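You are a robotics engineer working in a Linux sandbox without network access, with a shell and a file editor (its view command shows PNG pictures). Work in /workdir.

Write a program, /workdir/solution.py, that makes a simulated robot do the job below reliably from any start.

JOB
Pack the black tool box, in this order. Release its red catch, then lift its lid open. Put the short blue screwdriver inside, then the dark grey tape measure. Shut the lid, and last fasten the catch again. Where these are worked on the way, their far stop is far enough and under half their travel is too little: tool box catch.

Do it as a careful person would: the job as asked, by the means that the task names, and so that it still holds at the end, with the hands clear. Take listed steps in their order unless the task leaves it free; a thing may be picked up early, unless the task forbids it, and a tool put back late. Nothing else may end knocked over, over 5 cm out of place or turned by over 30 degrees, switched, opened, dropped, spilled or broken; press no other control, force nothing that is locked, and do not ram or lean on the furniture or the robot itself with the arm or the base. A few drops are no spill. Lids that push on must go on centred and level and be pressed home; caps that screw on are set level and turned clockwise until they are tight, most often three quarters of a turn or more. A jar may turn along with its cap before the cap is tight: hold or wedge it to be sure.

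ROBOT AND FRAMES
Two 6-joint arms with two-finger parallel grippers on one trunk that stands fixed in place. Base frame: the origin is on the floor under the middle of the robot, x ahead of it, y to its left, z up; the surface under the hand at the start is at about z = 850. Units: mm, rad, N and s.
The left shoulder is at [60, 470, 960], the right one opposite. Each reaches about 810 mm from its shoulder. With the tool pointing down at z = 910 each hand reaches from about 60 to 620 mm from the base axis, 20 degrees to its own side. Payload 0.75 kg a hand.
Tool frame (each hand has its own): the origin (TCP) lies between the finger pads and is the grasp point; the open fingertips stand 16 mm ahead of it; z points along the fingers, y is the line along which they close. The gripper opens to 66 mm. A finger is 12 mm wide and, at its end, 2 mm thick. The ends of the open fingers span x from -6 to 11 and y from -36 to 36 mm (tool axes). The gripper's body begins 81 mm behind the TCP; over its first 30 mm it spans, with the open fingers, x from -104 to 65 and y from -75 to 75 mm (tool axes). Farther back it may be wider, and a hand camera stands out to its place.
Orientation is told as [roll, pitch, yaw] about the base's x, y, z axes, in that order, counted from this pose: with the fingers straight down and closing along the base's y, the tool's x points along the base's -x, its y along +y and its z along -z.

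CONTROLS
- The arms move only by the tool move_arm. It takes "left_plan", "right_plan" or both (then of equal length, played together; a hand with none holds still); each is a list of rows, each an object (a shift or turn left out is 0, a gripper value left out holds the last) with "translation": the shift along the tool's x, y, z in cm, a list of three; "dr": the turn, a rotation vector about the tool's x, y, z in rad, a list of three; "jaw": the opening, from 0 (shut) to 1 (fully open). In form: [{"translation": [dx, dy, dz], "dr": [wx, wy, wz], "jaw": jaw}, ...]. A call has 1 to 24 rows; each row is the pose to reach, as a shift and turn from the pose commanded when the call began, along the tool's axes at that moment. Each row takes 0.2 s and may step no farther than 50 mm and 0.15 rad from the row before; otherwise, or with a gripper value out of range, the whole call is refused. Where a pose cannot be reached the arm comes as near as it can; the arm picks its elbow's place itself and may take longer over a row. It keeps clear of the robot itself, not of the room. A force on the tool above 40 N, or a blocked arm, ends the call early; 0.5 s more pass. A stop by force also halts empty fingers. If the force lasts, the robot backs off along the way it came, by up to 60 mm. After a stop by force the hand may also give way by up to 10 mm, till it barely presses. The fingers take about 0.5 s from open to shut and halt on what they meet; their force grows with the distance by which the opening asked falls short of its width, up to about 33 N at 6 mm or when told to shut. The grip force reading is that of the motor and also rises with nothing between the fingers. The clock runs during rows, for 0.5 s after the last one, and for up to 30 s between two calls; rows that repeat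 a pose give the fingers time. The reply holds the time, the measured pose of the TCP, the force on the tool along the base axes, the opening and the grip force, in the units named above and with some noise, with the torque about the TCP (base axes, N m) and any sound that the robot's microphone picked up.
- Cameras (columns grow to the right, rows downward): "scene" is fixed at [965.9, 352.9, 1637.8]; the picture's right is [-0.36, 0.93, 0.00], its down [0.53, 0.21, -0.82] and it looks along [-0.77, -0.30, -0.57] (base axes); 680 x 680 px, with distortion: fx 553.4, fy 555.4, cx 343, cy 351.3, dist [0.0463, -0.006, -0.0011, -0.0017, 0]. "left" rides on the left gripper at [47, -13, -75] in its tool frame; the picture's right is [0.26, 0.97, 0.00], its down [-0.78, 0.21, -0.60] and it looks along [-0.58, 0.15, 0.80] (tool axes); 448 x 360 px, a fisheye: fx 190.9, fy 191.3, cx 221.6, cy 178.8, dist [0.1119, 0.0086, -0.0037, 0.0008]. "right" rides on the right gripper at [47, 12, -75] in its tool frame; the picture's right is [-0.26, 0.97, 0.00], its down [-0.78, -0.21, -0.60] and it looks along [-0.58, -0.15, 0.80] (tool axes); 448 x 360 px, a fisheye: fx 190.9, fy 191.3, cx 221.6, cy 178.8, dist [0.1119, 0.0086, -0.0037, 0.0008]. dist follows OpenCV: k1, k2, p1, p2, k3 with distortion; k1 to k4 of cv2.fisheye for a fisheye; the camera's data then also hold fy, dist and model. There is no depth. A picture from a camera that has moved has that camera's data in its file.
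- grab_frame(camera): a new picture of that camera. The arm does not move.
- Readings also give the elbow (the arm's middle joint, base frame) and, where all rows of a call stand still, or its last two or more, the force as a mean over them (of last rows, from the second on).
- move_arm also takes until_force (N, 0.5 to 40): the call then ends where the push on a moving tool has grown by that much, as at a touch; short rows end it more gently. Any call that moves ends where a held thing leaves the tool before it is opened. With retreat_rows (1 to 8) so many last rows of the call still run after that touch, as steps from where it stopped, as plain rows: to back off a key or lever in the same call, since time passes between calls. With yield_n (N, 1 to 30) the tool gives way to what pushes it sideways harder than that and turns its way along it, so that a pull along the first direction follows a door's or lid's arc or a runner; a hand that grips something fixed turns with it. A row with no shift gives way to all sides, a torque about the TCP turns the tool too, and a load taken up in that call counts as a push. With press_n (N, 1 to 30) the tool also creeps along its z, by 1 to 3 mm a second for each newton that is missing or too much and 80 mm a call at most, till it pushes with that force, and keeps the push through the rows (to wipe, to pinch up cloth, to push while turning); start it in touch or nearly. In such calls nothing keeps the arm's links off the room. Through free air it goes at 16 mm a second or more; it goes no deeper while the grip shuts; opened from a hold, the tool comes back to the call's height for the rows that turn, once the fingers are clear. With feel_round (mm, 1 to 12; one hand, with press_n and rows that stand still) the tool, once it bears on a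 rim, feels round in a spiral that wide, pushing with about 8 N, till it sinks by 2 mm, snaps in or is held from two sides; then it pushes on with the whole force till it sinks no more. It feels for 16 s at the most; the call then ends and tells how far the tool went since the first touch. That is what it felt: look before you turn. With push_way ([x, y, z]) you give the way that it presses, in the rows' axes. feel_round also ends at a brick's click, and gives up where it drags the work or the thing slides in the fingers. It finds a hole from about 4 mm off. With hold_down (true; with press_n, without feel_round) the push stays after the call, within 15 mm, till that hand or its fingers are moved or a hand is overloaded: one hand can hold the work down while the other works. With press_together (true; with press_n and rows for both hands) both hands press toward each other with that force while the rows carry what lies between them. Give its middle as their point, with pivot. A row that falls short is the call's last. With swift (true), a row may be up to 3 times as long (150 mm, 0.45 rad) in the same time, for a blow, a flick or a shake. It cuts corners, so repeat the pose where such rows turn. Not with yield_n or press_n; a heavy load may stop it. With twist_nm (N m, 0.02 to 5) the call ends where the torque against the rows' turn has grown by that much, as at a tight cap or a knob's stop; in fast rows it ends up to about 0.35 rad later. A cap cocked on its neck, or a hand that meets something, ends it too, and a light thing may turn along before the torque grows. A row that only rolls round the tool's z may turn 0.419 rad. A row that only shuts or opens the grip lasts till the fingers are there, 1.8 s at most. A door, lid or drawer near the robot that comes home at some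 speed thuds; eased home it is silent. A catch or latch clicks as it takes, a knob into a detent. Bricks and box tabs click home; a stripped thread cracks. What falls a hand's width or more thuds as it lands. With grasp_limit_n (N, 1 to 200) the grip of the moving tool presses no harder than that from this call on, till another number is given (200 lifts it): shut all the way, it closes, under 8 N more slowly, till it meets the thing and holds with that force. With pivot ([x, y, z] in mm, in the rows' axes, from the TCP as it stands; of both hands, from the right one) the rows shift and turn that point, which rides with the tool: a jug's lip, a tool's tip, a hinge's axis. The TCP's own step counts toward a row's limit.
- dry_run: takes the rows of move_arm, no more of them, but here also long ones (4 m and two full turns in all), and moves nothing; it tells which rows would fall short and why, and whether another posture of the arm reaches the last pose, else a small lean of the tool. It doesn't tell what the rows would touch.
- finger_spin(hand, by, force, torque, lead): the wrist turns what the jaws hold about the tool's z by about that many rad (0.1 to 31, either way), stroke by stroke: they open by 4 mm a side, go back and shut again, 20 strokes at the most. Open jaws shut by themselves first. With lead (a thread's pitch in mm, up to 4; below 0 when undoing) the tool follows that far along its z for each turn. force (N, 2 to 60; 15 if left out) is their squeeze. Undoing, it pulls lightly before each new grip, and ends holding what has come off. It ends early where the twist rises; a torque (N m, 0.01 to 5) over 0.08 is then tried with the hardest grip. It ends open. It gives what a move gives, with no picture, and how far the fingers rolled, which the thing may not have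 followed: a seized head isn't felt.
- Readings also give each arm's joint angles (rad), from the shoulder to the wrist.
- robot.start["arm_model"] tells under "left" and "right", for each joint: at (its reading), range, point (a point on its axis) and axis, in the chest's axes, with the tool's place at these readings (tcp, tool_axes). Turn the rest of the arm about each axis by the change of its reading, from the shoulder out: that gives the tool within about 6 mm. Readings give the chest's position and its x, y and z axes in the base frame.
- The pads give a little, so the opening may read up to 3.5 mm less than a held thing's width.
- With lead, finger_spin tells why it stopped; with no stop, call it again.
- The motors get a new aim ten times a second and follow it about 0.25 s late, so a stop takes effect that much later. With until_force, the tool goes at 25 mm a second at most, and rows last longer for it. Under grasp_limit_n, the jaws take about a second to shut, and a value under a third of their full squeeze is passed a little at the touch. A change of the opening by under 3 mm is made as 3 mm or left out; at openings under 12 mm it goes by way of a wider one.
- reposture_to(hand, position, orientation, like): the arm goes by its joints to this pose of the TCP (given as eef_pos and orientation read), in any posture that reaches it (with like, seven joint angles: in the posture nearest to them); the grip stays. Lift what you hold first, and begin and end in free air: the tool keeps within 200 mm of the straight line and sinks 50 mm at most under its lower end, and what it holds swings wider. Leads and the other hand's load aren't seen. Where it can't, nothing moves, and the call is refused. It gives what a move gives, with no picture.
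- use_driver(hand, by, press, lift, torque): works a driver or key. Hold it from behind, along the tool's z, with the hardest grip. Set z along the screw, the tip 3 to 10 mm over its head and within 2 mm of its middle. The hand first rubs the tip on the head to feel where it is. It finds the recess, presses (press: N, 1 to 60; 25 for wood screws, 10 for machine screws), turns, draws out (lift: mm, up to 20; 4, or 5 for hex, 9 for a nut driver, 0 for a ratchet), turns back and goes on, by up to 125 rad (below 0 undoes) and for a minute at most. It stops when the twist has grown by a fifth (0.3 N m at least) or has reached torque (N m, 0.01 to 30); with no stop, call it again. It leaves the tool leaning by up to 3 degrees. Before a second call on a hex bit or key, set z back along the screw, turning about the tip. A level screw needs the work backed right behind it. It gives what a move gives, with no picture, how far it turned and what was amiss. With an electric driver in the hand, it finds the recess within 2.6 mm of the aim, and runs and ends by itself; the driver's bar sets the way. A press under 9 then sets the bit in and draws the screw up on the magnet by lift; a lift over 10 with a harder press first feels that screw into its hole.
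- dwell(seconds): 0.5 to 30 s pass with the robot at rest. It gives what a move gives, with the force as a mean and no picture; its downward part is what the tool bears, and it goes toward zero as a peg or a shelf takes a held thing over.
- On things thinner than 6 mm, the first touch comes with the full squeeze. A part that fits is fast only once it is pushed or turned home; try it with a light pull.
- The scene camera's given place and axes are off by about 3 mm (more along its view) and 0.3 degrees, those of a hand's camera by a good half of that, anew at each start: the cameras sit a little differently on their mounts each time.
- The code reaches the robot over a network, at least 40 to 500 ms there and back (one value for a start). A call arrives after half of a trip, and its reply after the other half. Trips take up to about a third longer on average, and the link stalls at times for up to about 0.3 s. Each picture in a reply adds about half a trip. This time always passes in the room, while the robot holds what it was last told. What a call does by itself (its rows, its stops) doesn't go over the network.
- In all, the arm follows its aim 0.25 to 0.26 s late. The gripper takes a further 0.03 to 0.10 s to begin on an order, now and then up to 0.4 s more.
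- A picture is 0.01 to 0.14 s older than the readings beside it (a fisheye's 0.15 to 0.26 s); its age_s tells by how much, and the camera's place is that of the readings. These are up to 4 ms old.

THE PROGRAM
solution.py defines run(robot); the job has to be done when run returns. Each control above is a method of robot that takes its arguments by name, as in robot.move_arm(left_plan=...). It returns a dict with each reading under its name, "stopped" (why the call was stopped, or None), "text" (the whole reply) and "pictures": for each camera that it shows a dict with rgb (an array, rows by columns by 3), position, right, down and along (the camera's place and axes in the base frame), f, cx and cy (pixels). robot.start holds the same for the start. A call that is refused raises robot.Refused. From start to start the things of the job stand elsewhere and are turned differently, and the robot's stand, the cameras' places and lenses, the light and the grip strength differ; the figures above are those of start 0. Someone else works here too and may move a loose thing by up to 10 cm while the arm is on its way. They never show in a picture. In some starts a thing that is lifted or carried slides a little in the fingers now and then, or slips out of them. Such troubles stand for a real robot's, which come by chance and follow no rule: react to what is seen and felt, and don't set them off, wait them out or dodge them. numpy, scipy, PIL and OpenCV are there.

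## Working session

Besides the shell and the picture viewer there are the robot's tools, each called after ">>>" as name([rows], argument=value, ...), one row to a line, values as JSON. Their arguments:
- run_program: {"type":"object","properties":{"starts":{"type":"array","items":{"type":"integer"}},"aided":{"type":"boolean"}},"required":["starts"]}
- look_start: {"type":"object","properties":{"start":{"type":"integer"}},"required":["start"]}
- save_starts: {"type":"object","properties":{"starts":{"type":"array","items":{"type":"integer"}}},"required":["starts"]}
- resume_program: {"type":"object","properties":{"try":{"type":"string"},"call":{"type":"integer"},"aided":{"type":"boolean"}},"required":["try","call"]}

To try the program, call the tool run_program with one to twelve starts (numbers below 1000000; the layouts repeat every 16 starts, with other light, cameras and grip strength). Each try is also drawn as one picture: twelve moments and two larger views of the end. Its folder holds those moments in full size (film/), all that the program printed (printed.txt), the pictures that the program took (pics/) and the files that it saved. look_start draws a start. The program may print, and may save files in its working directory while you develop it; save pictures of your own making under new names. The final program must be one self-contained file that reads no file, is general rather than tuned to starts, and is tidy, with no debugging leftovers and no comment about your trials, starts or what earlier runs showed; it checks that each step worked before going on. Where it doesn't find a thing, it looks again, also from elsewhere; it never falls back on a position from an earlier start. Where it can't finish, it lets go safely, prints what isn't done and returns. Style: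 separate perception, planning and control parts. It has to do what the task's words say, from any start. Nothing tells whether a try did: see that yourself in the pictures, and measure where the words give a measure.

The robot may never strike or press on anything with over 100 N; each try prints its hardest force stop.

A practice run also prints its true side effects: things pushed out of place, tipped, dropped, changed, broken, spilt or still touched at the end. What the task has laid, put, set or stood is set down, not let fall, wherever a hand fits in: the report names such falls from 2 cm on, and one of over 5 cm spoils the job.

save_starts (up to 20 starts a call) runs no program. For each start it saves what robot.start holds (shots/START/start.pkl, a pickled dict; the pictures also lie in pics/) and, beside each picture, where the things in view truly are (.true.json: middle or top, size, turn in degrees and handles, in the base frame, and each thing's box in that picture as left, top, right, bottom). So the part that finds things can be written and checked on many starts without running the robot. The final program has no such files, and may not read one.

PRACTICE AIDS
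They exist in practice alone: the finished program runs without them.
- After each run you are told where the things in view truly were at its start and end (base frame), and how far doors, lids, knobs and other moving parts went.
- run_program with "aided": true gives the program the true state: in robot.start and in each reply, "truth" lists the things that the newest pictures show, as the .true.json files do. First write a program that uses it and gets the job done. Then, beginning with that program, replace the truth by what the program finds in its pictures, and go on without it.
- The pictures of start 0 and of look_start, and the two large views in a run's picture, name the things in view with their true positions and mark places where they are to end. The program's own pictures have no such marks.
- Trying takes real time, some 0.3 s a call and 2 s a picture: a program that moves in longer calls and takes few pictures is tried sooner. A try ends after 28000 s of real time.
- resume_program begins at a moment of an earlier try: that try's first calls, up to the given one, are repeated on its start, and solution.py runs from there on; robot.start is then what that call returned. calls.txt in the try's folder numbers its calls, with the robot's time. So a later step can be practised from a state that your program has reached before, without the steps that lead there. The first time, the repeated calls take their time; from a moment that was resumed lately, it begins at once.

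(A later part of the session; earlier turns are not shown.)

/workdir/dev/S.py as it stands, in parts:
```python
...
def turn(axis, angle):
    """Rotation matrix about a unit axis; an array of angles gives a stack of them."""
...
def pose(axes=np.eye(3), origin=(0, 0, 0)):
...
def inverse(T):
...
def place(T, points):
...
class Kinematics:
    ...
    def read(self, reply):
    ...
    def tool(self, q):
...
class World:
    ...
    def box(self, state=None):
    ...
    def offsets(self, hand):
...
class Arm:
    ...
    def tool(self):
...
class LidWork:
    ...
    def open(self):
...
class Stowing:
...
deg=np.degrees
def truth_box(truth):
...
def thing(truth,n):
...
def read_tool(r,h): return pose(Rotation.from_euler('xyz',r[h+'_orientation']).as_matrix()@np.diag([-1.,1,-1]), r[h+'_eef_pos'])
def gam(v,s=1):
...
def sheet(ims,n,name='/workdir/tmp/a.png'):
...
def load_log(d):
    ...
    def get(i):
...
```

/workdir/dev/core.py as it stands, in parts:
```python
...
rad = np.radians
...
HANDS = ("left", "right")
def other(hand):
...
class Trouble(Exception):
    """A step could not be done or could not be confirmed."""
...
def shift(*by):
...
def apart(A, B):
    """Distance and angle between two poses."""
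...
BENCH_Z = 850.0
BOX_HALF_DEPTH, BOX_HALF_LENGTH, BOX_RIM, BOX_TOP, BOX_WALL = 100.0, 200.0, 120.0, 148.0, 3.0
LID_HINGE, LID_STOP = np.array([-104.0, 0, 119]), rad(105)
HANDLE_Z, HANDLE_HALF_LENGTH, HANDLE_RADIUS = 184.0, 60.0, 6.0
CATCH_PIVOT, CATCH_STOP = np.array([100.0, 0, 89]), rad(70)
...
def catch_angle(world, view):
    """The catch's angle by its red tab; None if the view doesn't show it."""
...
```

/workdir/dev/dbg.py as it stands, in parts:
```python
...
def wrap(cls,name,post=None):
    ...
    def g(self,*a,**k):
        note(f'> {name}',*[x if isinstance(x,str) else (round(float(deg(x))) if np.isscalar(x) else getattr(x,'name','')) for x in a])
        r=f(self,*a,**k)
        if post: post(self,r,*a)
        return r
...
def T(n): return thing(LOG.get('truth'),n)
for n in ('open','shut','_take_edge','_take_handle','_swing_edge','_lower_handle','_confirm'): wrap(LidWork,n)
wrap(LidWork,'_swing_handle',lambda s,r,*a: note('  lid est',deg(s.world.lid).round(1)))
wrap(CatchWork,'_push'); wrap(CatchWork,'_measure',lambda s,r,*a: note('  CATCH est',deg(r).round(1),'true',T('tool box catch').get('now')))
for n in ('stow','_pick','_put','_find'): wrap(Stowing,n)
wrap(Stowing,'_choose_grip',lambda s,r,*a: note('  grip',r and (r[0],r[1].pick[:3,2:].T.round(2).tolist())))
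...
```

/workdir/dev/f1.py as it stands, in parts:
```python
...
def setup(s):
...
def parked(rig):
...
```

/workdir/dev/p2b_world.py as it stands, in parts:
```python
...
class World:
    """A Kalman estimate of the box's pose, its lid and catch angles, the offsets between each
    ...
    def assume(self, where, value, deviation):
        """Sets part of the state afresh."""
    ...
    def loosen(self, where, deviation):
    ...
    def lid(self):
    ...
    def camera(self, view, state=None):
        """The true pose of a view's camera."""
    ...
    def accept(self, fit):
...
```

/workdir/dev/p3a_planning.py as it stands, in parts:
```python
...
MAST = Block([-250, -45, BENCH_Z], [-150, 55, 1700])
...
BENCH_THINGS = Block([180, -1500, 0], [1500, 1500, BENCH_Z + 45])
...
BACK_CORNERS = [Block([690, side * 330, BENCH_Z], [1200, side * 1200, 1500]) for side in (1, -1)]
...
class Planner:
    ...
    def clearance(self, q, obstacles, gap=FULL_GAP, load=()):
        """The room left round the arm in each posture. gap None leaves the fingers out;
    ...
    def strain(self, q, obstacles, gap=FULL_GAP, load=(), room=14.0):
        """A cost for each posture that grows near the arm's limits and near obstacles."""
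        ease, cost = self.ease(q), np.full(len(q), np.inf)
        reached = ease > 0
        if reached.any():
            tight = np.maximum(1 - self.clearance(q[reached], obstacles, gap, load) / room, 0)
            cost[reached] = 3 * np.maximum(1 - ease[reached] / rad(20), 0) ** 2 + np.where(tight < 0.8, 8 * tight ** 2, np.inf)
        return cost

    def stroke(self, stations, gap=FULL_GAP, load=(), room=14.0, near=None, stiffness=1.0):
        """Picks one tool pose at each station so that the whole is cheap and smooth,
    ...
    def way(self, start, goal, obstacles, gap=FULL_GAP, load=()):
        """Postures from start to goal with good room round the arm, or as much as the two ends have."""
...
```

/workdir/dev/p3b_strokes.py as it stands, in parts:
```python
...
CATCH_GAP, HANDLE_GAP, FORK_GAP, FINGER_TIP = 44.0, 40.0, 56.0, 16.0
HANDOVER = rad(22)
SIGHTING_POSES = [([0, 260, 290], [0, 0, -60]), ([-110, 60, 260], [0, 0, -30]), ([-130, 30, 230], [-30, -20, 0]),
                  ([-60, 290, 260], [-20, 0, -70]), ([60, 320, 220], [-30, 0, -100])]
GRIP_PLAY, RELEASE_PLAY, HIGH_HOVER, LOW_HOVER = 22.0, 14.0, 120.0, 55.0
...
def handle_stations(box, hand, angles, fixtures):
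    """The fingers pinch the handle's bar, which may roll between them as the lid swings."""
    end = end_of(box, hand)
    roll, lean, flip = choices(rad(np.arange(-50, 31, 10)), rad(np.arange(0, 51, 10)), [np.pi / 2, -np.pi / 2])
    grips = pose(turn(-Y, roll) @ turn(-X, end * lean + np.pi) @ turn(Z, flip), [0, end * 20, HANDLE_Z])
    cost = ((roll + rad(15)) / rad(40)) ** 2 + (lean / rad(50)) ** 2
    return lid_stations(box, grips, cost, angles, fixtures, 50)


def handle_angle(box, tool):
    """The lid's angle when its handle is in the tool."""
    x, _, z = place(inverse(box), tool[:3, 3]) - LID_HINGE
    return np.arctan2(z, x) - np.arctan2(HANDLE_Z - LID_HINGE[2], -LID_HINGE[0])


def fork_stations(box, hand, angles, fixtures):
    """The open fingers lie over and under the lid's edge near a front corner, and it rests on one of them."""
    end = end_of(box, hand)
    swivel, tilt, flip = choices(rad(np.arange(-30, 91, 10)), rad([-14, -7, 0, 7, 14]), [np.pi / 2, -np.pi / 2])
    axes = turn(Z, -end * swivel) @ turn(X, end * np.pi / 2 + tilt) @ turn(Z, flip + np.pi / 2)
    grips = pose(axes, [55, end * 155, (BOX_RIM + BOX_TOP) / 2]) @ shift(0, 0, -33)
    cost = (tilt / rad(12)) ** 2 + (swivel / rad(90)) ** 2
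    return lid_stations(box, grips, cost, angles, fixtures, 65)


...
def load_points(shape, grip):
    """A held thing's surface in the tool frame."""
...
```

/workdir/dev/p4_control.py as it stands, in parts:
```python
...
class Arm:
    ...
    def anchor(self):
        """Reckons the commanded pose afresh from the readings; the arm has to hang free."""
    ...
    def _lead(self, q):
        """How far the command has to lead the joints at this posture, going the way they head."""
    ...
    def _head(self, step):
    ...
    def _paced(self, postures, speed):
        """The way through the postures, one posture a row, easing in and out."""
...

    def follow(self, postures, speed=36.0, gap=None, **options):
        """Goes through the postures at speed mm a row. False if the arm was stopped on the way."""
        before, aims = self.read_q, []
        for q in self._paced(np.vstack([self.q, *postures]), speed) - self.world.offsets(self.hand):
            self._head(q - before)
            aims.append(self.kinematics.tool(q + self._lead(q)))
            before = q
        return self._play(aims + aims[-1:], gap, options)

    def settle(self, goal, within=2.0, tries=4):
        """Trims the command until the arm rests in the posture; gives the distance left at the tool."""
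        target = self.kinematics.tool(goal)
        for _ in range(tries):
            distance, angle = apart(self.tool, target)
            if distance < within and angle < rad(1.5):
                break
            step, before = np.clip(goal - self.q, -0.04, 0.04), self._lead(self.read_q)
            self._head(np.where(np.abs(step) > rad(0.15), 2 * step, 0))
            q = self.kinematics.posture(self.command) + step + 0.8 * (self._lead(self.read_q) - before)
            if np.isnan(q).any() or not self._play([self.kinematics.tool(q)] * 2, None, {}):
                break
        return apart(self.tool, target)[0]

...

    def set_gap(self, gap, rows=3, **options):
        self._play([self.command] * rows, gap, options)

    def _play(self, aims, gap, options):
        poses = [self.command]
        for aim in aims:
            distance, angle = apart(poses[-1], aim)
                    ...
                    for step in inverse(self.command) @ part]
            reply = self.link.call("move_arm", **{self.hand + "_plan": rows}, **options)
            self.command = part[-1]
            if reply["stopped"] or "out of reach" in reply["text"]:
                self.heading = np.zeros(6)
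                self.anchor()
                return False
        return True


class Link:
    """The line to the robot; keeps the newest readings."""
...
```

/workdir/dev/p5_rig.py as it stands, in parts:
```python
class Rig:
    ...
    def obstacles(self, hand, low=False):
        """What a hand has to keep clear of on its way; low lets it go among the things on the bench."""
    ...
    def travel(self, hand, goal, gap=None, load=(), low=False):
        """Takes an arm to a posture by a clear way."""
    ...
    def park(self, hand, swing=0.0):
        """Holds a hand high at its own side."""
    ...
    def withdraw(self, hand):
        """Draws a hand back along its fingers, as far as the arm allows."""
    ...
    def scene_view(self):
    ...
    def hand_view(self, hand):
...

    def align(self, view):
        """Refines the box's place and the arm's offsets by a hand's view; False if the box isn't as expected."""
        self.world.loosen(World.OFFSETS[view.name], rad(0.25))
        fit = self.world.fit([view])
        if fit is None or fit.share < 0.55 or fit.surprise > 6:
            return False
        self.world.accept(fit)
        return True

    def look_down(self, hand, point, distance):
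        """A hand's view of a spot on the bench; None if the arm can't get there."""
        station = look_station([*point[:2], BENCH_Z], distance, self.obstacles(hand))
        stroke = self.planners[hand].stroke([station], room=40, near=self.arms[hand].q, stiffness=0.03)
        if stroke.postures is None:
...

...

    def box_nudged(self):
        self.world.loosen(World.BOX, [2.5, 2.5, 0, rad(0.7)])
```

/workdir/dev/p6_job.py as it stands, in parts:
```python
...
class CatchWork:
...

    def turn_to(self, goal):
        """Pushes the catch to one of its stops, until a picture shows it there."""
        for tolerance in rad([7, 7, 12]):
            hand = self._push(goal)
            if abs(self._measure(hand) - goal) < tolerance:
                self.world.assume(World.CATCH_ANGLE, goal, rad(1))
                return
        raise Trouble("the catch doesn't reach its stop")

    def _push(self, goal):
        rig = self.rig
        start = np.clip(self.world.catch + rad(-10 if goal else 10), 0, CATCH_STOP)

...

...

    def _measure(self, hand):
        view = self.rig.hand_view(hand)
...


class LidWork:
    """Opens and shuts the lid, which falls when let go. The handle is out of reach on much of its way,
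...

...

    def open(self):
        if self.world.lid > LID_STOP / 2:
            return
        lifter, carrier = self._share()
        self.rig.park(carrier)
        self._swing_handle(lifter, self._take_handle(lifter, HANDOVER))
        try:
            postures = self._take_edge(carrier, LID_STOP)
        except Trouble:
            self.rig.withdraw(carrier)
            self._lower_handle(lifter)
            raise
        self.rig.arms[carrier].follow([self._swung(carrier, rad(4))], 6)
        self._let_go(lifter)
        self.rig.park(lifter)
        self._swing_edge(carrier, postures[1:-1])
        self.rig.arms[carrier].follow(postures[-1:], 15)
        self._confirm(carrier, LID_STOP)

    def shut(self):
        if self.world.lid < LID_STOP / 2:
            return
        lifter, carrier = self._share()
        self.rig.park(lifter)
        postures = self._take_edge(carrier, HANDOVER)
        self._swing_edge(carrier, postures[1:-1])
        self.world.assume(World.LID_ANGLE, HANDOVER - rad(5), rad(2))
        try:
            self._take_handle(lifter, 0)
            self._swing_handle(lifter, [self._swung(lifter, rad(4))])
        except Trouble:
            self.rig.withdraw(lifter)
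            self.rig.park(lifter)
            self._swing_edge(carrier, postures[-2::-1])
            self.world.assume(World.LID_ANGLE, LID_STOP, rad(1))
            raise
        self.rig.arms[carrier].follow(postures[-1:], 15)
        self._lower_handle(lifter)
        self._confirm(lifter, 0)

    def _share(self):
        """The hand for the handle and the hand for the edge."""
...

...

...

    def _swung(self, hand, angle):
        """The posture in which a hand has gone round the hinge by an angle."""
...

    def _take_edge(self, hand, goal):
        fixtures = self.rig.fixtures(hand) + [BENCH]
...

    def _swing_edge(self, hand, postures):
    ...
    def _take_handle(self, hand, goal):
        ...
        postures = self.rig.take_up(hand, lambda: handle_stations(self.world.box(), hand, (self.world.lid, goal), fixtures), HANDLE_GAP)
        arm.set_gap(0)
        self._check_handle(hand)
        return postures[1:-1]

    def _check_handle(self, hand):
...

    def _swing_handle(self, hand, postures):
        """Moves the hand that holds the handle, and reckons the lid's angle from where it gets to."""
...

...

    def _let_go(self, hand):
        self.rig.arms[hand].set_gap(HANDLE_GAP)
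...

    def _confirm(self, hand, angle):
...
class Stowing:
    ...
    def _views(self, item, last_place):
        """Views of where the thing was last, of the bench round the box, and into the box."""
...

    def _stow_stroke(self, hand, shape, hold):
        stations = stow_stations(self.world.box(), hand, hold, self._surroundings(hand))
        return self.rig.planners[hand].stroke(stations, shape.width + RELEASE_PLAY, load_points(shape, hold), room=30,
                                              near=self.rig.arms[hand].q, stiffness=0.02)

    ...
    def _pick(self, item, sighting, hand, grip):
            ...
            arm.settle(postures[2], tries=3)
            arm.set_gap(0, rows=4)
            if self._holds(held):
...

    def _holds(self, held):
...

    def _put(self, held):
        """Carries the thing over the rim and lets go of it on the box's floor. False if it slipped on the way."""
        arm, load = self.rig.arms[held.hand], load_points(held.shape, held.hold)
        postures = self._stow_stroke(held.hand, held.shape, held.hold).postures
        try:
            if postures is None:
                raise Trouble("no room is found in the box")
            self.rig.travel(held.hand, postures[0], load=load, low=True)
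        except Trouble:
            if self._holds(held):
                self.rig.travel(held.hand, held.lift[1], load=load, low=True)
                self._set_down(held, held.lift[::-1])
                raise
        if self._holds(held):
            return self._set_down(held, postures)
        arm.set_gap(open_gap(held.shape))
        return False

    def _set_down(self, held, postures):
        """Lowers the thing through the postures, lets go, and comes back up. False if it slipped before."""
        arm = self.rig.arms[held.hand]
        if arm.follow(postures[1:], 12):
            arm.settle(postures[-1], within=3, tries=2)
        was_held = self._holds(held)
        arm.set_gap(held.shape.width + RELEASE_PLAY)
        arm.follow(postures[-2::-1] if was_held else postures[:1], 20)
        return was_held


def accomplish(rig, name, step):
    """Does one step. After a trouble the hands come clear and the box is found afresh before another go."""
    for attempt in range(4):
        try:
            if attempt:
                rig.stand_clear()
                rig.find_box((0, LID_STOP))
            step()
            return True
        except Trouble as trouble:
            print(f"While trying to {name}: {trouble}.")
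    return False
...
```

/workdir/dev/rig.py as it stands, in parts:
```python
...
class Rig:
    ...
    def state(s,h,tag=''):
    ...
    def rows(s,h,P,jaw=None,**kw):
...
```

```bash
cd /workdir/dev; cat > it.py <<'E'
from S import *
d,a,b,n=sys.argv[1],int(sys.argv[2]),int(sys.argv[3]),sys.argv[4]
n={'s':'stubby screwdriver','t':'tape measure'}[n]
L=pickle.load(open(f'/workdir/runs/{d}/log.pkl','rb'))
ls=[l for l in open(f'/workdir/runs/{d}/notes.txt') if l.startswith('  c')]
for l,(_,kw,r) in zip(ls,L['calls']):
    c=int(l.split()[0][1:])
    if a<=c<=b:
        h='left' if 'left_plan' in kw else 'right'; t=r['truth']; x=thing(t,n); T=read_tool(r,h)
        p=x.get('handles',[x.get('centre')])[0]
        print(c,h[0],'pos',np.round(r[h+'_eef_pos']),'z',T[:3,2].round(2),'F',np.round(r[h+'_ft_force']),'gap',r[h+'_finger_gap'],'|',p,x.get('yaw'),x.get('tilt'),x.get('foot_top_z'),'in tool',p and place(inverse(T),p).round(),'box',thing(t,'tool box').get('centre'))
E
python3 it.py 010_start34 83 90 s; python3 it.py 010_start42 89 97 s;  python3 it.py 010_start42 110 126 t; python3 it.py 010_start38 57 72 s
```

```text
83 l pos [444. 403. 873.] z [ 0.03  0.01 -1.  ] F [ 2. -1.  6.] gap 54.7 | [446.0, 403.0, 866.0] -55.0 0 [850.0, 883.0] in tool [-1.  2.  7.] box [441.0, -56.0, 912.0]
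84 l pos [444. 403. 872.] z [ 0.03  0.01 -1.  ] F [-1. -1.  6.] gap 34.6 | [445.0, 402.0, 866.0] -54.0 0 [850.0, 883.0] in tool [-2.  1.  6.] box [441.0, -56.0, 912.0]
85 l pos [442. 404. 938.] z [ 0.01  0.01 -1.  ] F [  1.  -1. -10.] gap 34.6 | [444.0, 403.0, 931.0] -54.0 1 [914.0, 948.0] in tool [-2.  1.  7.] box [441.0, -56.0, 912.0]
86 l pos [ 408.  100. 1032.] z [ 0.02 -0.01 -1.  ] F [-19.  21. -11.] gap 34.6 | [410.0, 101.0, 1026.0] -100.0 1 [1010.0, 1043.0] in tool [1. 1. 6.] box [441.0, -56.0, 912.0]
87 l pos [439.  58. 897.] z [ 0.04 -0.04 -1.  ] F [ 6. -9. 27.] gap 34.6 | [440.0, 59.0, 892.0] -102.0 2 [875.0, 911.0] in tool [1. 0. 5.] box [441.0, -57.0, 912.0]
88 l pos [439.  57. 898.] z [ 0.04 -0.04 -1.  ] F [-9.  9. -3.] gap 34.6 | [440.0, 58.0, 892.0] -102.0 2 [875.0, 911.0] in tool [1. 1. 6.] box [441.0, -57.0, 912.0]
89 l pos [439.  57. 898.] z [ 0.04 -0.04 -1.  ] F [ 5. -5.  3.] gap 46.4 | [440.0, 55.0, 869.0] -102.0 0 [853.0, 886.0] in tool [-1.  0. 29.] box [441.0, -57.0, 912.0]
90 l pos [ 410.  100. 1025.] z [ 0.02 -0.   -1.  ] F [-0. -0. -9.] gap 46.4 | [440.0, 55.0, 869.0] -102.0 0 [853.0, 886.0] in tool [-32.  41. 157.] box [441.0, -57.0, 912.0]
89 l pos [302. 322. 876.] z [ 0.23 -0.34 -0.91] F [2. 2. 8.] gap 54.9 | [304.0, 319.0, 866.0] -32.0 0 [850.0, 883.0] in tool [-1. -1. 10.] box [354.0, 51.0, 912.0]
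90 l pos [302. 321. 875.] z [ 0.23 -0.34 -0.91] F [-0. -0.  6.] gap 33.3 | [303.0, 318.0, 866.0] -30.0 1 [850.0, 883.0] in tool [-1.  0. 10.] box [354.0, 51.0, 912.0]
91 l pos [302. 320. 943.] z [ 0.22 -0.36 -0.91] F [  1.  -2. -11.] gap 33.3 | [303.0, 318.0, 933.0] -31.0 1 [916.0, 951.0] in tool [-2. -1. 10.] box [354.0, 51.0, 912.0]
92 l pos [ 354.  232. 1062.] z [ 0.14 -0.25 -0.96] F [-10.   7.  -8.] gap 33.3 | [356.0, 234.0, 1052.0] -133.0 32 [1008.0, 1081.0] in tool [-4.  3. 10.] box [354.0, 51.0, 912.0]
93 l pos [ 296.  163. 1032.] z [-0.08  0.29 -0.95] F [-9. 15. -8.] gap 33.3 | [298.0, 171.0, 1027.0] 108.0 12 [1003.0, 1049.0] in tool [5. 5. 7.] box [354.0, 51.0, 912.0]
94 l pos [316. 104. 893.] z [-0.07  0.27 -0.96] F [-5. 16. 19.] gap 33.3 | [318.0, 114.0, 888.0] 105.0 13 [862.0, 910.0] in tool [7. 4. 8.] box [354.0, 51.0, 912.0]
95 l pos [316. 104. 893.] z [-0.07  0.27 -0.96] F [-7. 12. -3.] gap 33.3 | [318.0, 112.0, 888.0] 105.0 13 [862.0, 910.0] in tool [6. 4. 7.] box [354.0, 51.0, 912.0]
96 l pos [316. 103. 893.] z [-0.07  0.27 -0.96] F [ 4. -4.  2.] gap 47.1 | [321.0, 112.0, 869.0] 105.0 22 [847.0, 892.0] in tool [ 0.  7. 25.] box [354.0, 51.0, 912.0]
97 l pos [ 295.  163. 1028.] z [-0.08  0.3  -0.95] F [ 1. -0. -8.] gap 47.1 | [321.0, 112.0, 869.0] 105.0 22 [847.0, 892.0] in tool [-103.    7.  134.] box [354.0, 51.0, 912.0]
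110 r pos [ 394. -287.  890.] z [ 0.04  0.01 -1.  ] F [1. 2. 0.] gap 32.4 | [397.0, -292.0, 884.0] 154.0 0 [850.0, 917.0] in tool [-5. -3.  6.] box [354.0, 51.0, 912.0]
111 r pos [ 394. -286.  957.] z [ 0.02  0.01 -1.  ] F [-1. -0.  1.] gap 0.0 | [389.0, -296.0, 883.0] 159.0 1 [850.0, 917.0] in tool [  2. -13.  74.] box [354.0, 51.0, 912.0]
112 r pos [ 394. -286.  957.] z [ 0.02  0.01 -1.  ] F [0. 0. 2.] gap 54.0 | [389.0, -296.0, 883.0] 159.0 1 [850.0, 917.0] in tool [  2. -13.  74.] box [354.0, 51.0, 912.0]
113 r pos [ 395. -286. 1022.] z [ 0.01 -0.   -1.  ] F [ -0.  -0. -10.] gap 54.0 | [389.0, -296.0, 883.0] 159.0 1 [850.0, 917.0] in tool [  3. -12. 139.] box [354.0, 51.0, 912.0]
115 r pos [ 392. -290. 1013.] z [ 0.02 -0.   -1.  ] F [15.  9.  4.] gap 54.0 | [389.0, -296.0, 883.0] 159.0 1 [850.0, 917.0] in tool [  6.   5. 130.] box [354.0, 51.0, 912.0]
116 r pos [ 388. -294. 1009.] z [ 0.03  0.01 -1.  ] F [14.  8.  5.] gap 54.0 | [389.0, -296.0, 883.0] 159.0 1 [850.0, 917.0] in tool [ -3.   3. 126.] box [354.0, 51.0, 912.0]
118 r pos [ 385. -293.  948.] z [ 0.04  0.01 -1.  ] F [2. 0. 6.] gap 54.0 | [389.0, -296.0, 883.0] 159.0 1 [850.0, 917.0] in tool [ 3.  3. 66.] box [354.0, 51.0, 912.0]
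120 r pos [ 387. -291.  891.] z [ 0.04  0.01 -1.  ] F [ 2. -0.  7.] gap 54.0 | [389.0, -296.0, 883.0] 159.0 1 [850.0, 917.0] in tool [4. 4. 8.] box [354.0, 51.0, 912.0]
121 r pos [ 387. -291.  891.] z [ 0.04  0.01 -1.  ] F [ 6.  2. 12.] gap 31.5 | [390.0, -294.0, 883.0] 159.0 1 [850.0, 917.0] in tool [4. 2. 8.] box [354.0, 51.0, 912.0]
122 r pos [ 386. -292.  954.] z [ 0.02  0.   -1.  ] F [  1.  -1. -13.] gap 31.5 | [388.0, -295.0, 946.0] 159.0 2 [912.0, 981.0] in tool [3. 2. 8.] box [354.0, 51.0, 912.0]
123 r pos [ 306.  -61. 1048.] z [ 0.02  0.02 -1.  ] F [ -8. -15.  -9.] gap 31.5 | [310.0, -65.0, 1040.0] -163.0 1 [1006.0, 1074.0] in tool [3. 5. 8.] box [354.0, 51.0, 912.0]
124 r pos [328.  -1. 895.] z [ 0.03  0.04 -1.  ] F [2. 3. 5.] gap 31.5 | [333.0, -6.0, 887.0] -163.0 0 [853.0, 921.0] in tool [3. 6. 8.] box [354.0, 51.0, 912.0]
125 r pos [328.  -0. 895.] z [ 0.03  0.04 -1.  ] F [3. 4. 5.] gap 45.6 | [333.0, -5.0, 886.0] -163.0 1 [853.0, 920.0] in tool [3. 6. 9.] box [354.0, 51.0, 912.0]
126 r pos [ 311.  -62. 1050.] z [ 0.03  0.03 -1.  ] F [-1.  0. -9.] gap 45.6 | [333.0, -5.0, 886.0] -163.0 1 [853.0, 920.0] in tool [ 30. -47. 166.] box [354.0, 51.0, 912.0]
57 l pos [436. 337. 869.] z [-0.04 -0.02 -1.  ] F [ 6. -3.  9.] gap 33.6 | [436.0, 333.0, 866.0] 110.0 2 [849.0, 884.0] in tool [4. 1. 3.] box [452.0, -32.0, 912.0]
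58 l pos [435. 336. 936.] z [-0.05 -0.03 -1.  ] F [ 0.  0. -0.] gap 0.0 | [467.0, 335.0, 867.0] 111.0 100 [837.0, 891.0] in tool [ 15. -32.  68.] box [452.0, -32.0, 912.0]
59 l pos [435. 336. 936.] z [-0.05 -0.03 -1.  ] F [-1. -0.  1.] gap 55.2 | [467.0, 335.0, 867.0] 111.0 100 [837.0, 891.0] in tool [ 15. -32.  68.] box [452.0, -32.0, 912.0]
60 l pos [ 435.  336. 1002.] z [-0.06 -0.03 -1.  ] F [-1. -1. -9.] gap 55.2 | [467.0, 335.0, 867.0] 111.0 100 [837.0, 891.0] in tool [ 15. -37. 133.] box [452.0, -32.0, 912.0]
62 l pos [463. 340. 988.] z [-0.05 -0.03 -1.  ] F [-17.   4.  -4.] gap 55.2 | [467.0, 335.0, 867.0] 111.0 100 [837.0, 891.0] in tool [  7.  -7. 121.] box [452.0, -32.0, 912.0]
64 l pos [465. 342. 928.] z [-0.04 -0.03 -1.  ] F [ 4. -1.  7.] gap 55.2 | [467.0, 335.0, 867.0] 111.0 100 [837.0, 891.0] in tool [ 7. -1. 61.] box [452.0, -32.0, 912.0]
66 l pos [466. 338. 870.] z [-0.04 -0.03 -1.  ] F [-3.  1.  4.] gap 55.2 | [467.0, 335.0, 867.0] 111.0 100 [837.0, 891.0] in tool [3. 0. 3.] box [452.0, -32.0, 912.0]
67 l pos [466. 338. 869.] z [-0.04 -0.03 -1.  ] F [ 2. -1.  5.] gap 29.7 | [465.0, 335.0, 867.0] 110.0 101 [836.0, 891.0] in tool [2. 2. 2.] box [452.0, -32.0, 912.0]
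68 l pos [464. 337. 937.] z [-0.06 -0.02 -1.  ] F [ -1.   2. -11.] gap 29.7 | [464.0, 335.0, 935.0] 110.0 101 [905.0, 959.0] in tool [2. 2. 2.] box [452.0, -32.0, 912.0]
69 l pos [ 391.   94. 1030.] z [-0.05  0.   -1.  ] F [-19.  22. -13.] gap 28.8 | [389.0, 86.0, 1030.0] 37.0 98 [996.0, 1055.0] in tool [ 7. -4. -0.] box [452.0, -32.0, 912.0]
70 l pos [430.  69. 878.] z [-0.05 -0.   -1.  ] F [ 1. -2.  4.] gap 28.8 | [428.0, 61.0, 879.0] 37.0 98 [844.0, 903.0] in tool [ 8. -4. -1.] box [452.0, -32.0, 912.0]
71 l pos [430.  69. 875.] z [-0.05 -0.   -1.  ] F [-6.  5.  1.] gap 46.8 | [428.0, 60.0, 870.0] 37.0 100 [840.0, 894.0] in tool [ 8. -4.  5.] box [452.0, -32.0, 912.0]
72 l pos [ 390.   96. 1027.] z [-0.06  0.   -1.  ] F [ 4. -6. -5.] gap 46.8 | [428.0, 60.0, 870.0] 37.0 100 [840.0, 894.0] in tool [ -3. -59. 155.] box [452.0, -32.0, 912.0]
```

```bash
cd /workdir/dev; cat > rim.py <<'E'
from S import *
def state_at(d,c):
    # world state of the first view after call c
    v=None; seen=False
    for l in open(f'/workdir/runs/{d}/notes.txt'):
        if l.startswith(f'  c{c} '): seen=True
        if seen and l.startswith('  view'): return int(l.split()[1])
for d,c in (('010_start34',87),('010_start42',94)):
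    L,get=load_log(d); ls=[int(l.split()[0][1:]) for l in open(f'/workdir/runs/{d}/notes.txt') if l.startswith('  c')]
    _,kw,r=L['calls'][ls.index(c)]; h='left'
    v,w,_=get(state_at(d,c)); k=w.kinematics[h]; T=k.tool(k.read(r)+w.offsets(h))
    tb=truth_box(r['truth']); B=pose(turn(Z,tb[3]),tb[:3]); print(d,'est',w.state[:4].round(2),'true',tb.round(2)); 
    for BB in (B,w.box()):
        print('tool in box',(inverse(BB)@T)[:3].round(2).tolist())
        print('rim corners in tool',place(inverse(T)@BB,[[x,y,120] for x in (-97,97) for y in (-197,197)]).round().tolist())
    print(deg(w.offsets(h)).round(1))
    if d.endswith('34'): ims=[gam(v,1.5)]
    else: ims.append(gam(v,1.5))
sheet(ims,2)
E
python3 rim.py
```

```text
010_start34 est [427.2  -52.78 849.55   2.95] true [436.55 -55.57 850.     2.92]
tool in box [[-0.0, -1.0, -0.01, 24.55], [-1.0, 0.0, 0.02, -115.15], [-0.02, 0.01, -1.0, 45.01]]
rim corners in tool [[80.0, 122.0, -75.0], [-314.0, 123.0, -65.0], [80.0, -72.0, -78.0], [-314.0, -70.0, -68.0]]
tool in box [[-0.03, -1.0, -0.01, 11.67], [-1.0, 0.03, 0.03, -114.81], [-0.02, 0.01, -1.0, 45.46]]
rim corners in tool [[84.0, 107.0, -75.0], [-310.0, 119.0, -65.0], [78.0, -87.0, -78.0], [-316.0, -75.0, -68.0]]
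[ 0.6  0.3 -0.4 -0.9  1.5 -8.8]
010_start42 est [324.33  53.55 849.82  -3.1 ] true [350.    50.98 850.    -3.13]
tool in box [[0.22, -0.97, 0.09, 36.51], [-0.92, -0.24, -0.31, -60.31], [0.32, -0.02, -0.95, 45.51]]
rim corners in tool [[120.0, 161.0, -41.0], [-243.0, 66.0, -161.0], [163.0, -27.0, -23.0], [-200.0, -122.0, -144.0]]
tool in box [[0.2, -0.98, 0.08, 9.21], [-0.93, -0.21, -0.31, -57.78], [0.32, -0.02, -0.95, 45.69]]
rim corners in tool [[132.0, 132.0, -36.0], [-233.0, 48.0, -158.0], [170.0, -57.0, -20.0], [-195.0, -141.0, -142.0]]
[ 0.1  0.1 -0.1 -0.   2.2  0.6]
```

View /workdir/tmp/a.png

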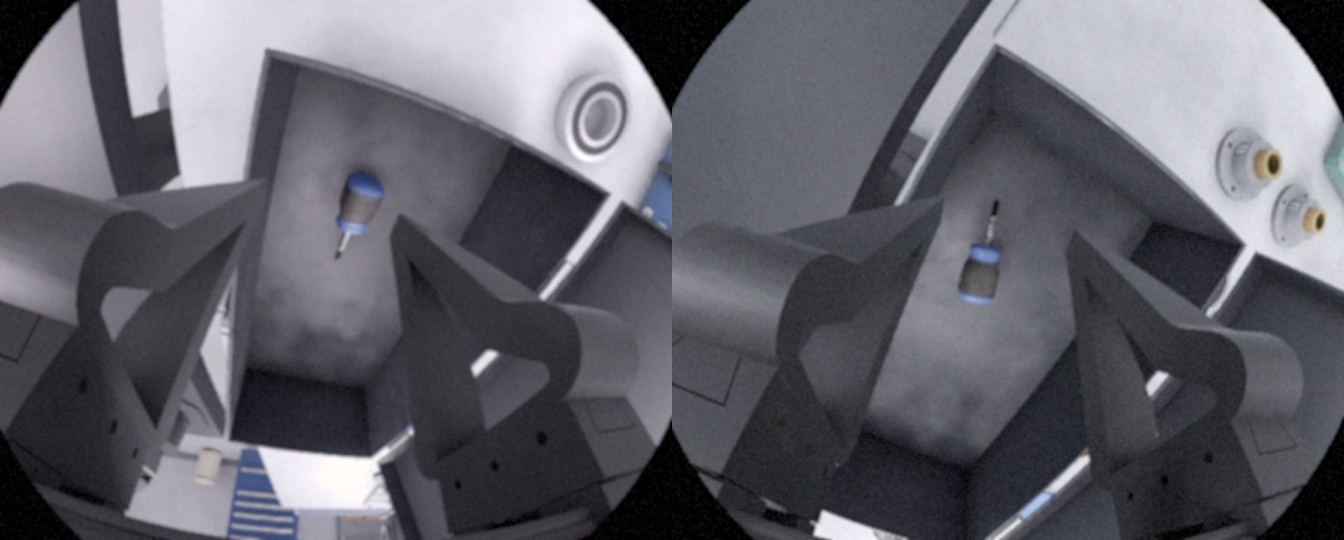

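```bash
cd /workdir/dev; python3 - <<'E'
def sub(f,a,b):
    s=open(f).read(); assert s.count(a)==1,(f,a,s.count(a)); open(f,'w').write(s.replace(a,b))
def between(f,a,b,new):
    s=open(f).read(); i=s.index(a); j=s.index(b,i); open(f,'w').write(s[:i]+new+s[j:])
f='p4_control.py'
between(f,'    def follow(','    def settle(','''    def _aims(self, route):
        """The commands that take the tool through a row of postures."""
        before, aims = self.read_q, []
        for q in route - self.world.offsets(self.hand):
            self._head(q - before)
            aims.append(self.kinematics.tool(q + self._lead(q)))
            before = q
        return aims + aims[-1:]

    def follow(self, postures, speed=36.0, gap=None, rise=0.0):
        """Goes through the postures at speed mm a row, aiming rise mm higher for a load. Joint friction can pass
        for a force, so it goes on after such a stop as long as it gains way. False if it doesn't get through."""
        route = self._paced(np.vstack([self.q, *postures]), speed)
        for attempt in range(3):
            if self._play(shift(0, 0, rise) @ self._aims(route), gap):
                return True
            done = np.abs(route - self.q).sum(1).argmin()
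            if "force" not in (self.link.reply["stopped"] or "") or (attempt and done < 2):
                break
            route = route[done:]
        return False

    def nudge(self, up):
        """Raises the command by some mm, or lowers it."""
        self._play([shift(0, 0, up * share) @ self.command for share in (0.3, 0.7, 1, 1)])

''')
sub(f,"self._play([self.kinematics.tool(q)] * 2, None, {})","self._play([self.kinematics.tool(q)] * 2)")
sub(f,'''    def set_gap(self, gap, rows=3, **options):
        self._play([self.command] * rows, gap, options)

    def _play(self, aims, gap, options):
''','''    def set_gap(self, gap):
        self._play([self.command] * 4, gap)

    def _play(self, aims, gap=None):
        """Sends the commands as rows. False if the arm stopped or fell short."""
''')
sub(f,'''rows}, **options)
            self.command = part[-1]
            if reply["stopped"] or "out of reach" in reply["text"]:
                self.heading = np.zeros(6)
                self.anchor()
                return False
''','''rows})
            self.command = part[-1]
            if reply["stopped"]:
                self.heading, self.command = np.zeros(6), self.kinematics.tool(self.read_q)
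                return False
            if "out of reach" in reply["text"]:
                self.anchor()
                return False
''')
f='p3a_planning.py'
sub(f,'''        """A cost for each posture that grows near the arm's limits and near obstacles."""
        ease, cost = self.ease(q), np.full(len(q), np.inf)
        reached = ease > 0
        if reached.any():
            tight = np.maximum(1 - self.clearance(q[reached], obstacles, gap, load) / room, 0)
            cost[reached] = 3 * np.maximum(1 - ease[reached] / rad(20), 0) ** 2 + np.where(tight < 0.8, 8 * tight ** 2, np.inf)
        return cost
''','''        """A cost for each posture that grows near the arm's limits, as the elbow straightens, and near obstacles."""
        ease = self.ease(q)
        cost = 3 * np.maximum(1 - ease / rad(20), 0) ** 2 + (np.maximum(rad(85) - q[:, 2], 0) / rad(30)) ** 2
        reached = ease > 0
        if reached.any():
            tight = np.maximum(1 - self.clearance(q[reached], obstacles, gap, load) / room, 0)
            cost[reached] += np.where(tight < 0.8, 8 * tight ** 2, np.inf)
        return np.where(reached, cost, np.inf)
''')
f='p3b_strokes.py'
sub(f,'HANDOVER = rad(22)\n','HANDOVER, LID_SAG = rad(25), 10.0\n')
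sub(f,'+ (lean / rad(50)) ** 2','+ (lean / rad(70)) ** 2')
between(f,'def handle_angle(','def fork_stations(','''def handle_angle(tool):
    """The lid's angle when its handle is in the tool. The height tells it even if the box has slid."""
    back, up = -LID_HINGE[0], HANDLE_Z - LID_HINGE[2]
    height = tool[2, 3] - BENCH_Z - LID_HINGE[2]
    return max(np.arcsin(min(height / np.hypot(back, up), 1)) - np.arctan2(up, back), 0)


''')
f='p5_rig.py'
between(f,'    def align(','    def look_down(','''    def align(self, view):
        """Refines the box's place and the arm's offsets by a hand's view; False if the box isn't as expected."""
        self.world.loosen(World.OFFSETS[view.name], rad(0.25))
        for most_surprise in (4, 6):
            fit = self.world.fit([view])
            if fit and fit.share > 0.68 and fit.surprise < most_surprise:
                self.world.accept(fit)
                return True
            self.box_nudged(10)
        return False

''')
sub(f,'''    def box_nudged(self):
        self.world.loosen(World.BOX, [2.5, 2.5, 0, rad(0.7)])''','''    def box_nudged(self, by=2.5):
        """The box may have slid by some mm."""
        self.world.loosen(World.BOX, [by, by, 0, by / BOX_HALF_LENGTH])''')
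f='p6_job.py'
between(f,'    def turn_to(','    def _push(','''    def turn_to(self, goal):
        """Pushes the catch to one of its stops, until a picture shows it there."""
        self._measure()
        for tolerance in rad([6, 6, 12]):
            if abs(self.world.catch - goal) > rad(6):
                self._measure(self._push(goal))
            if abs(self.world.catch - goal) < tolerance:
                return
        raise Trouble("the catch doesn't reach its stop")

''')
between(f,'    def _measure(','class LidWork','''    def _views(self, hand):
        """Views of the catch: from a hand that is at it, from each hand above it, and from the scene camera."""
        if hand:
            yield self.rig.hand_view(hand)
        spot = place(self.world.box(), [BOX_HALF_DEPTH + 70, 0, 0])
        for looker in HANDS[::-1] if hand == "right" or (not hand and spot[1] < 0) else HANDS:
            self.rig.park(other(looker))
            yield self.rig.look_down(looker, spot, 260)
        self.rig.park(looker)
        yield self.rig.scene_view()

    def _measure(self, hand=None):
        for view in filter(None, self._views(hand)):
            if view.name in HANDS and not self.rig.align(view, with_tab=False):
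                raise Trouble("the box doesn't look as expected")
            angle = catch_angle(self.world, view)
            if angle is not None:
                self.world.assume(World.CATCH_ANGLE, np.clip(angle, 0, CATCH_STOP), rad(3))
                return
        raise Trouble("the catch isn't to be seen")


''')
sub('p5_rig.py','def align(self, view):','def align(self, view, with_tab=True):')
sub('p5_rig.py','fit = self.world.fit([view])','fit = self.world.fit([view], with_tab)')
between(f,'    def open(self):','    def _share(','''    def open(self):
        if self.world.lid > LID_STOP / 2:
            return
        lifter, carrier = self._share()
        self.rig.park(carrier)
        lift = self._take_handle(lifter, HANDOVER)
        try:
            self._raise_handle(lifter, lift[1:])
            swing = self._take_edge(carrier, LID_STOP)
        except Trouble:
            self.rig.withdraw(carrier)
            self._lower_handle(lifter, lift[-2::-1])
            raise
        self.rig.arms[carrier].nudge(2 * LID_SAG)
        self._let_go(lifter)
        self.rig.park(lifter)
        self._swing_edge(carrier, swing[1:-1])
        self.rig.arms[carrier].follow(swing[-1:], 15)
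        self._confirm(carrier, LID_STOP)

    def shut(self):
        if self.world.lid < LID_STOP / 2:
            return
        lifter, carrier = self._share()
        self.rig.park(lifter)
        swing = self._take_edge(carrier, HANDOVER + rad(3))
        self._swing_edge(carrier, swing[1:-1])
        self.world.assume(World.LID_ANGLE, HANDOVER - rad(3), rad(3))
        try:
            lower = self._take_handle(lifter, 0)
        except Trouble:
            self.rig.withdraw(lifter)
            self.rig.park(lifter)
            self._swing_edge(carrier, swing[-2::-1])
            self.world.assume(World.LID_ANGLE, LID_STOP, rad(1))
            raise
        self.rig.arms[lifter].nudge(1.5 * LID_SAG)
        self.rig.arms[carrier].follow(swing[-1:], 15)
        self._lower_handle(lifter, lower[1:])
        self._confirm(lifter, 0)

''')
between(f,'    def _swung(','    def _take_edge(','')
sub(f,'''        self._check_handle(hand)
        return postures[1:-1]''','''        self._check_handle(hand)
        return postures[:-1]''')
between(f,'    def _swing_handle(','    def _let_go(','''    def _raise_handle(self, hand, postures):
        """Lifts the handle until the other hand's finger fits under the lid."""
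        arm = self.rig.arms[hand]
        arm.follow(postures, 7, rise=LID_SAG)
        for _ in range(3):
            if handle_angle(arm.tool) < HANDOVER - rad(5):
                arm.nudge(LID_SAG)
        self.world.assume(World.LID_ANGLE, handle_angle(arm.tool), rad(3))
        self.rig.box_nudged(5)
        self._check_handle(hand)
        if self.world.lid < HANDOVER - rad(10):
            raise Trouble("the lid doesn't come up")

    def _lower_handle(self, hand, postures):
        arm = self.rig.arms[hand]
        arm.follow(postures, 4, rise=LID_SAG / 2)
        arm.nudge(-LID_SAG)
        self.world.assume(World.LID_ANGLE, 0, 1e-4)
        self.rig.box_nudged(5)
        self._let_go(hand)

''')
sub(f,'arm.set_gap(0, rows=4)','arm.set_gap(0)')
between(f,'    def _put(self','def accomplish(','''    def _put(self, held):
        """Carries the thing over the rim and lets go of it on the box's floor. False if it slipped on the way.
        If it can't be got in, it is set down where it was."""
        try:
            for _ in range(3):
                postures = self._over_box(held)
                if not self._holds(held) or self._lower(held, postures):
                    return self._release(held, postures)
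                self.rig.arms[held.hand].follow(postures[:1], 20)
                self.rig.box_nudged(5)
            raise Trouble("something is in the way in the box")
        except Trouble:
            if not self._holds(held):
                return self._release(held, [])
            self._carry(held, held.lift[1])
            self._lower(held, held.lift[::-1])
            self._release(held, held.lift[::-1])
            raise

    def _carry(self, held, goal):
        self.rig.travel(held.hand, goal, load=load_points(held.shape, held.hold), low=True)

    def _over_box(self, held):
        """Brings the thing over its spot, sighting the box from there. Gives the postures of the way down."""
        arm = self.rig.arms[held.hand]
        for looks in range(4):
            postures = self._stow_stroke(held.hand, held.shape, held.hold, stiffness=1 if looks else 0.02).postures
            if postures is None:
                break
            if looks and apart(arm.tool, arm.kinematics.tool(postures[0]))[0] < 25:
                return postures
            self._carry(held, postures[0])
            if not self.rig.align(self.rig.hand_view(held.hand)):
                raise Trouble("the box doesn't look as expected")
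        raise Trouble("no room is found in the box")

    def _lower(self, held, postures):
        """Lowers the thing through the postures. False if it is held up on the way."""
        arm = self.rig.arms[held.hand]
        arm.follow(postures, 12)
        goal = arm.kinematics.tool(postures[-1])[2, 3]
        if 3 < arm.tool[2, 3] - goal:
            arm.nudge(-8)
        return arm.tool[2, 3] - goal < 12 or not self._holds(held)

    def _release(self, held, postures):
        """Opens the fingers and goes back up the way that led down. False if the thing had slipped before."""
        arm, was_held = self.rig.arms[held.hand], self._holds(held)
        arm.set_gap(held.shape.width + RELEASE_PLAY)
        if len(postures):
            arm.follow(postures[-2::-1] if was_held else postures[:1], 20)
        return was_held


''')
sub(f,'''    def _stow_stroke(self, hand, shape, hold):''','''    def _stow_stroke(self, hand, shape, hold, stiffness=0.02):''')
sub(f,'near=self.rig.arms[hand].q, stiffness=0.02)','near=self.rig.arms[hand].q, stiffness=stiffness)')
f='dbg.py'
sub(f,"wrap(LidWork,'_swing_handle',","wrap(LidWork,'_raise_handle',")
sub(f,"deg(r).round(1),'true'","deg(s.world.catch).round(1),'true'")
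sub(f,"'_pick','_put','_find'","'_pick','_put','_find','_lower','_release'")
sub(f,"if np.isscalar(x) else","if isinstance(x,float) else")
E
./build.sh dbg.py; cat > f2.py <<'E'
from f1 import *
for s in range(int(sys.argv[1]),16,2):
  rig,t=setup(s); parked(rig); rig.world.state[4]=0; b0=rig.world.state[:4].copy()
  for d in ((0,0,0,0),(15,0,0,rad(3)),(15,0,0,rad(-3)),(30,0,0,0)) if b0[0]>400 else ((0,0,0,0),):
    rig.world.state[:4]=b0+d; box=rig.world.box(); fx=[MAST,BENCH_THINGS,*BACK_CORNERS]; out=[]
    for h in HANDS:
        a=rig.planners[h].stroke(handle_stations(box,h,(0,HANDOVER),fx),HANDLE_GAP); b=rig.planners[other(h)].stroke(fork_stations(box,other(h),(HANDOVER,LID_STOP),fx),FORK_GAP)
        out.append(f"{h[0]}: lift {a.cost:.1f} el {a.postures is not None and deg(a.postures[:,2].min()).round()} fork {b.cost:.1f} el {b.postures is not None and deg(b.postures[:,2].min()).round()}")
    print(s,rig.world.state[:2].round(),round(deg(rig.world.state[3])),' | '.join(out),flush=True)
E
(OMP_NUM_THREADS=1 timeout 550 python3 f2.py 0 > ../tmp/o0 & OMP_NUM_THREADS=1 timeout 550 python3 f2.py 1 > ../tmp/o1; wait; cat ../tmp/o0 ../tmp/o1)
```

```text
0 [346. -89.] 15 l: lift 1.1 el 65.0 fork 1.2 el 109.0 | r: lift 0.6 el 83.0 fork 2.0 el 82.0
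2 [422. -52.] 171 l: lift 2.4 el 46.0 fork 1.1 el 96.0 | r: lift 0.8 el 72.0 fork 2.2 el 52.0
2 [437. -52.] 174 l: lift 2.6 el 44.0 fork 1.1 el 86.0 | r: lift 0.9 el 73.0 fork 2.0 el 48.0
2 [437. -52.] 168 l: lift 3.7 el 39.0 fork 1.1 el 98.0 | r: lift 0.8 el 70.0 fork 3.5 el 38.0
2 [452. -52.] 171 l: lift 4.2 el 35.0 fork 1.1 el 87.0 | r: lift 0.9 el 71.0 fork 3.2 el 42.0
4 [300. -50.] 180 l: lift 0.8 el 70.0 fork 1.2 el 111.0 | r: lift 0.6 el 80.0 fork 1.1 el 105.0
6 [420. -34.] 180 l: lift 1.6 el 52.0 fork 1.2 el 77.0 | r: lift 0.9 el 70.0 fork 1.1 el 72.0
6 [435. -34.] 183 l: lift 1.7 el 61.0 fork 1.3 el 63.0 | r: lift 1.1 el 64.0 fork 1.1 el 74.0
6 [435. -34.] 177 l: lift 1.9 el 55.0 fork 1.1 el 79.0 | r: lift 1.0 el 68.0 fork 1.4 el 57.0
6 [450. -34.] 180 l: lift 2.0 el 53.0 fork 1.3 el 65.0 | r: lift 1.1 el 62.0 fork 1.3 el 60.0
8 [382.  14.] 176 l: lift 0.9 el 73.0 fork 1.1 el 94.0 | r: lift 0.9 el 71.0 fork 1.2 el 79.0
10 [311.  50.] 180 l: lift 0.6 el 78.0 fork 1.1 el 102.0 | r: lift 0.8 el 68.0 fork 1.2 el 108.0
12 [354. -97.] 5 l: lift 1.1 el 73.0 fork 1.3 el 113.0 | r: lift 0.6 el 77.0 fork 1.4 el 126.0
14 [395. -17.] 179 l: lift 1.1 el 64.0 fork 1.1 el 85.0 | r: lift 0.9 el 73.0 fork 1.1 el 81.0
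1 [332. -52.] -176 l: lift 0.9 el 66.0 fork 1.2 el 95.0 | r: lift 0.7 el 72.0 fork 1.1 el 105.0
3 [368.   6.] 176 l: lift 0.9 el 74.0 fork 1.1 el 98.0 | r: lift 0.8 el 70.0 fork 1.1 el 84.0
5 [361. -55.] 179 l: lift 1.2 el 62.0 fork 1.2 el 98.0 | r: lift 0.7 el 70.0 fork 1.1 el 86.0
7 [ 365. -120.] -167 l: lift 1.7 el 56.0 fork 1.7 el 65.0 | r: lift 0.7 el 70.0 fork 1.0 el 106.0
9 [427.  13.] 175 l: lift 1.2 el 60.0 fork 1.1 el 83.0 | r: lift 1.2 el 60.0 fork 1.4 el 60.0
9 [442.  13.] 178 l: lift 1.3 el 58.0 fork 1.2 el 71.0 | r: lift 1.5 el 53.0 fork 1.3 el 63.0
9 [442.  13.] 172 l: lift 1.6 el 52.0 fork 1.1 el 85.0 | r: lift 1.3 el 58.0 fork 2.0 el 53.0
9 [457.  13.] 175 l: lift 1.7 el 49.0 fork 1.1 el 73.0 | r: lift 1.7 el 50.0 fork 1.9 el 55.0
11 [484. -50.] 180 l: lift 4.5 el 28.0 fork inf el False | r: lift 1.5 el 54.0 fork 2.0 el 48.0
11 [499. -50.] 183 l: lift inf el False fork inf el False | r: lift 2.0 el 53.0 fork 1.9 el 51.0
11 [499. -50.] 177 l: lift inf el False fork inf el False | r: lift 1.6 el 51.0 fork 3.3 el 39.0
11 [514. -50.] 180 l: lift inf el False fork inf el False | r: lift 2.1 el 50.0 fork 3.0 el 43.0
13 [321. -88.] -3 l: lift 0.9 el 68.0 fork 1.5 el 107.0 | r: lift 0.6 el 84.0 fork 1.2 el 106.0
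15 [352.  50.] 180 l: lift 0.7 el 70.0 fork 1.1 el 92.0 | r: lift 1.0 el 66.0 fork 1.2 el 98.0
```

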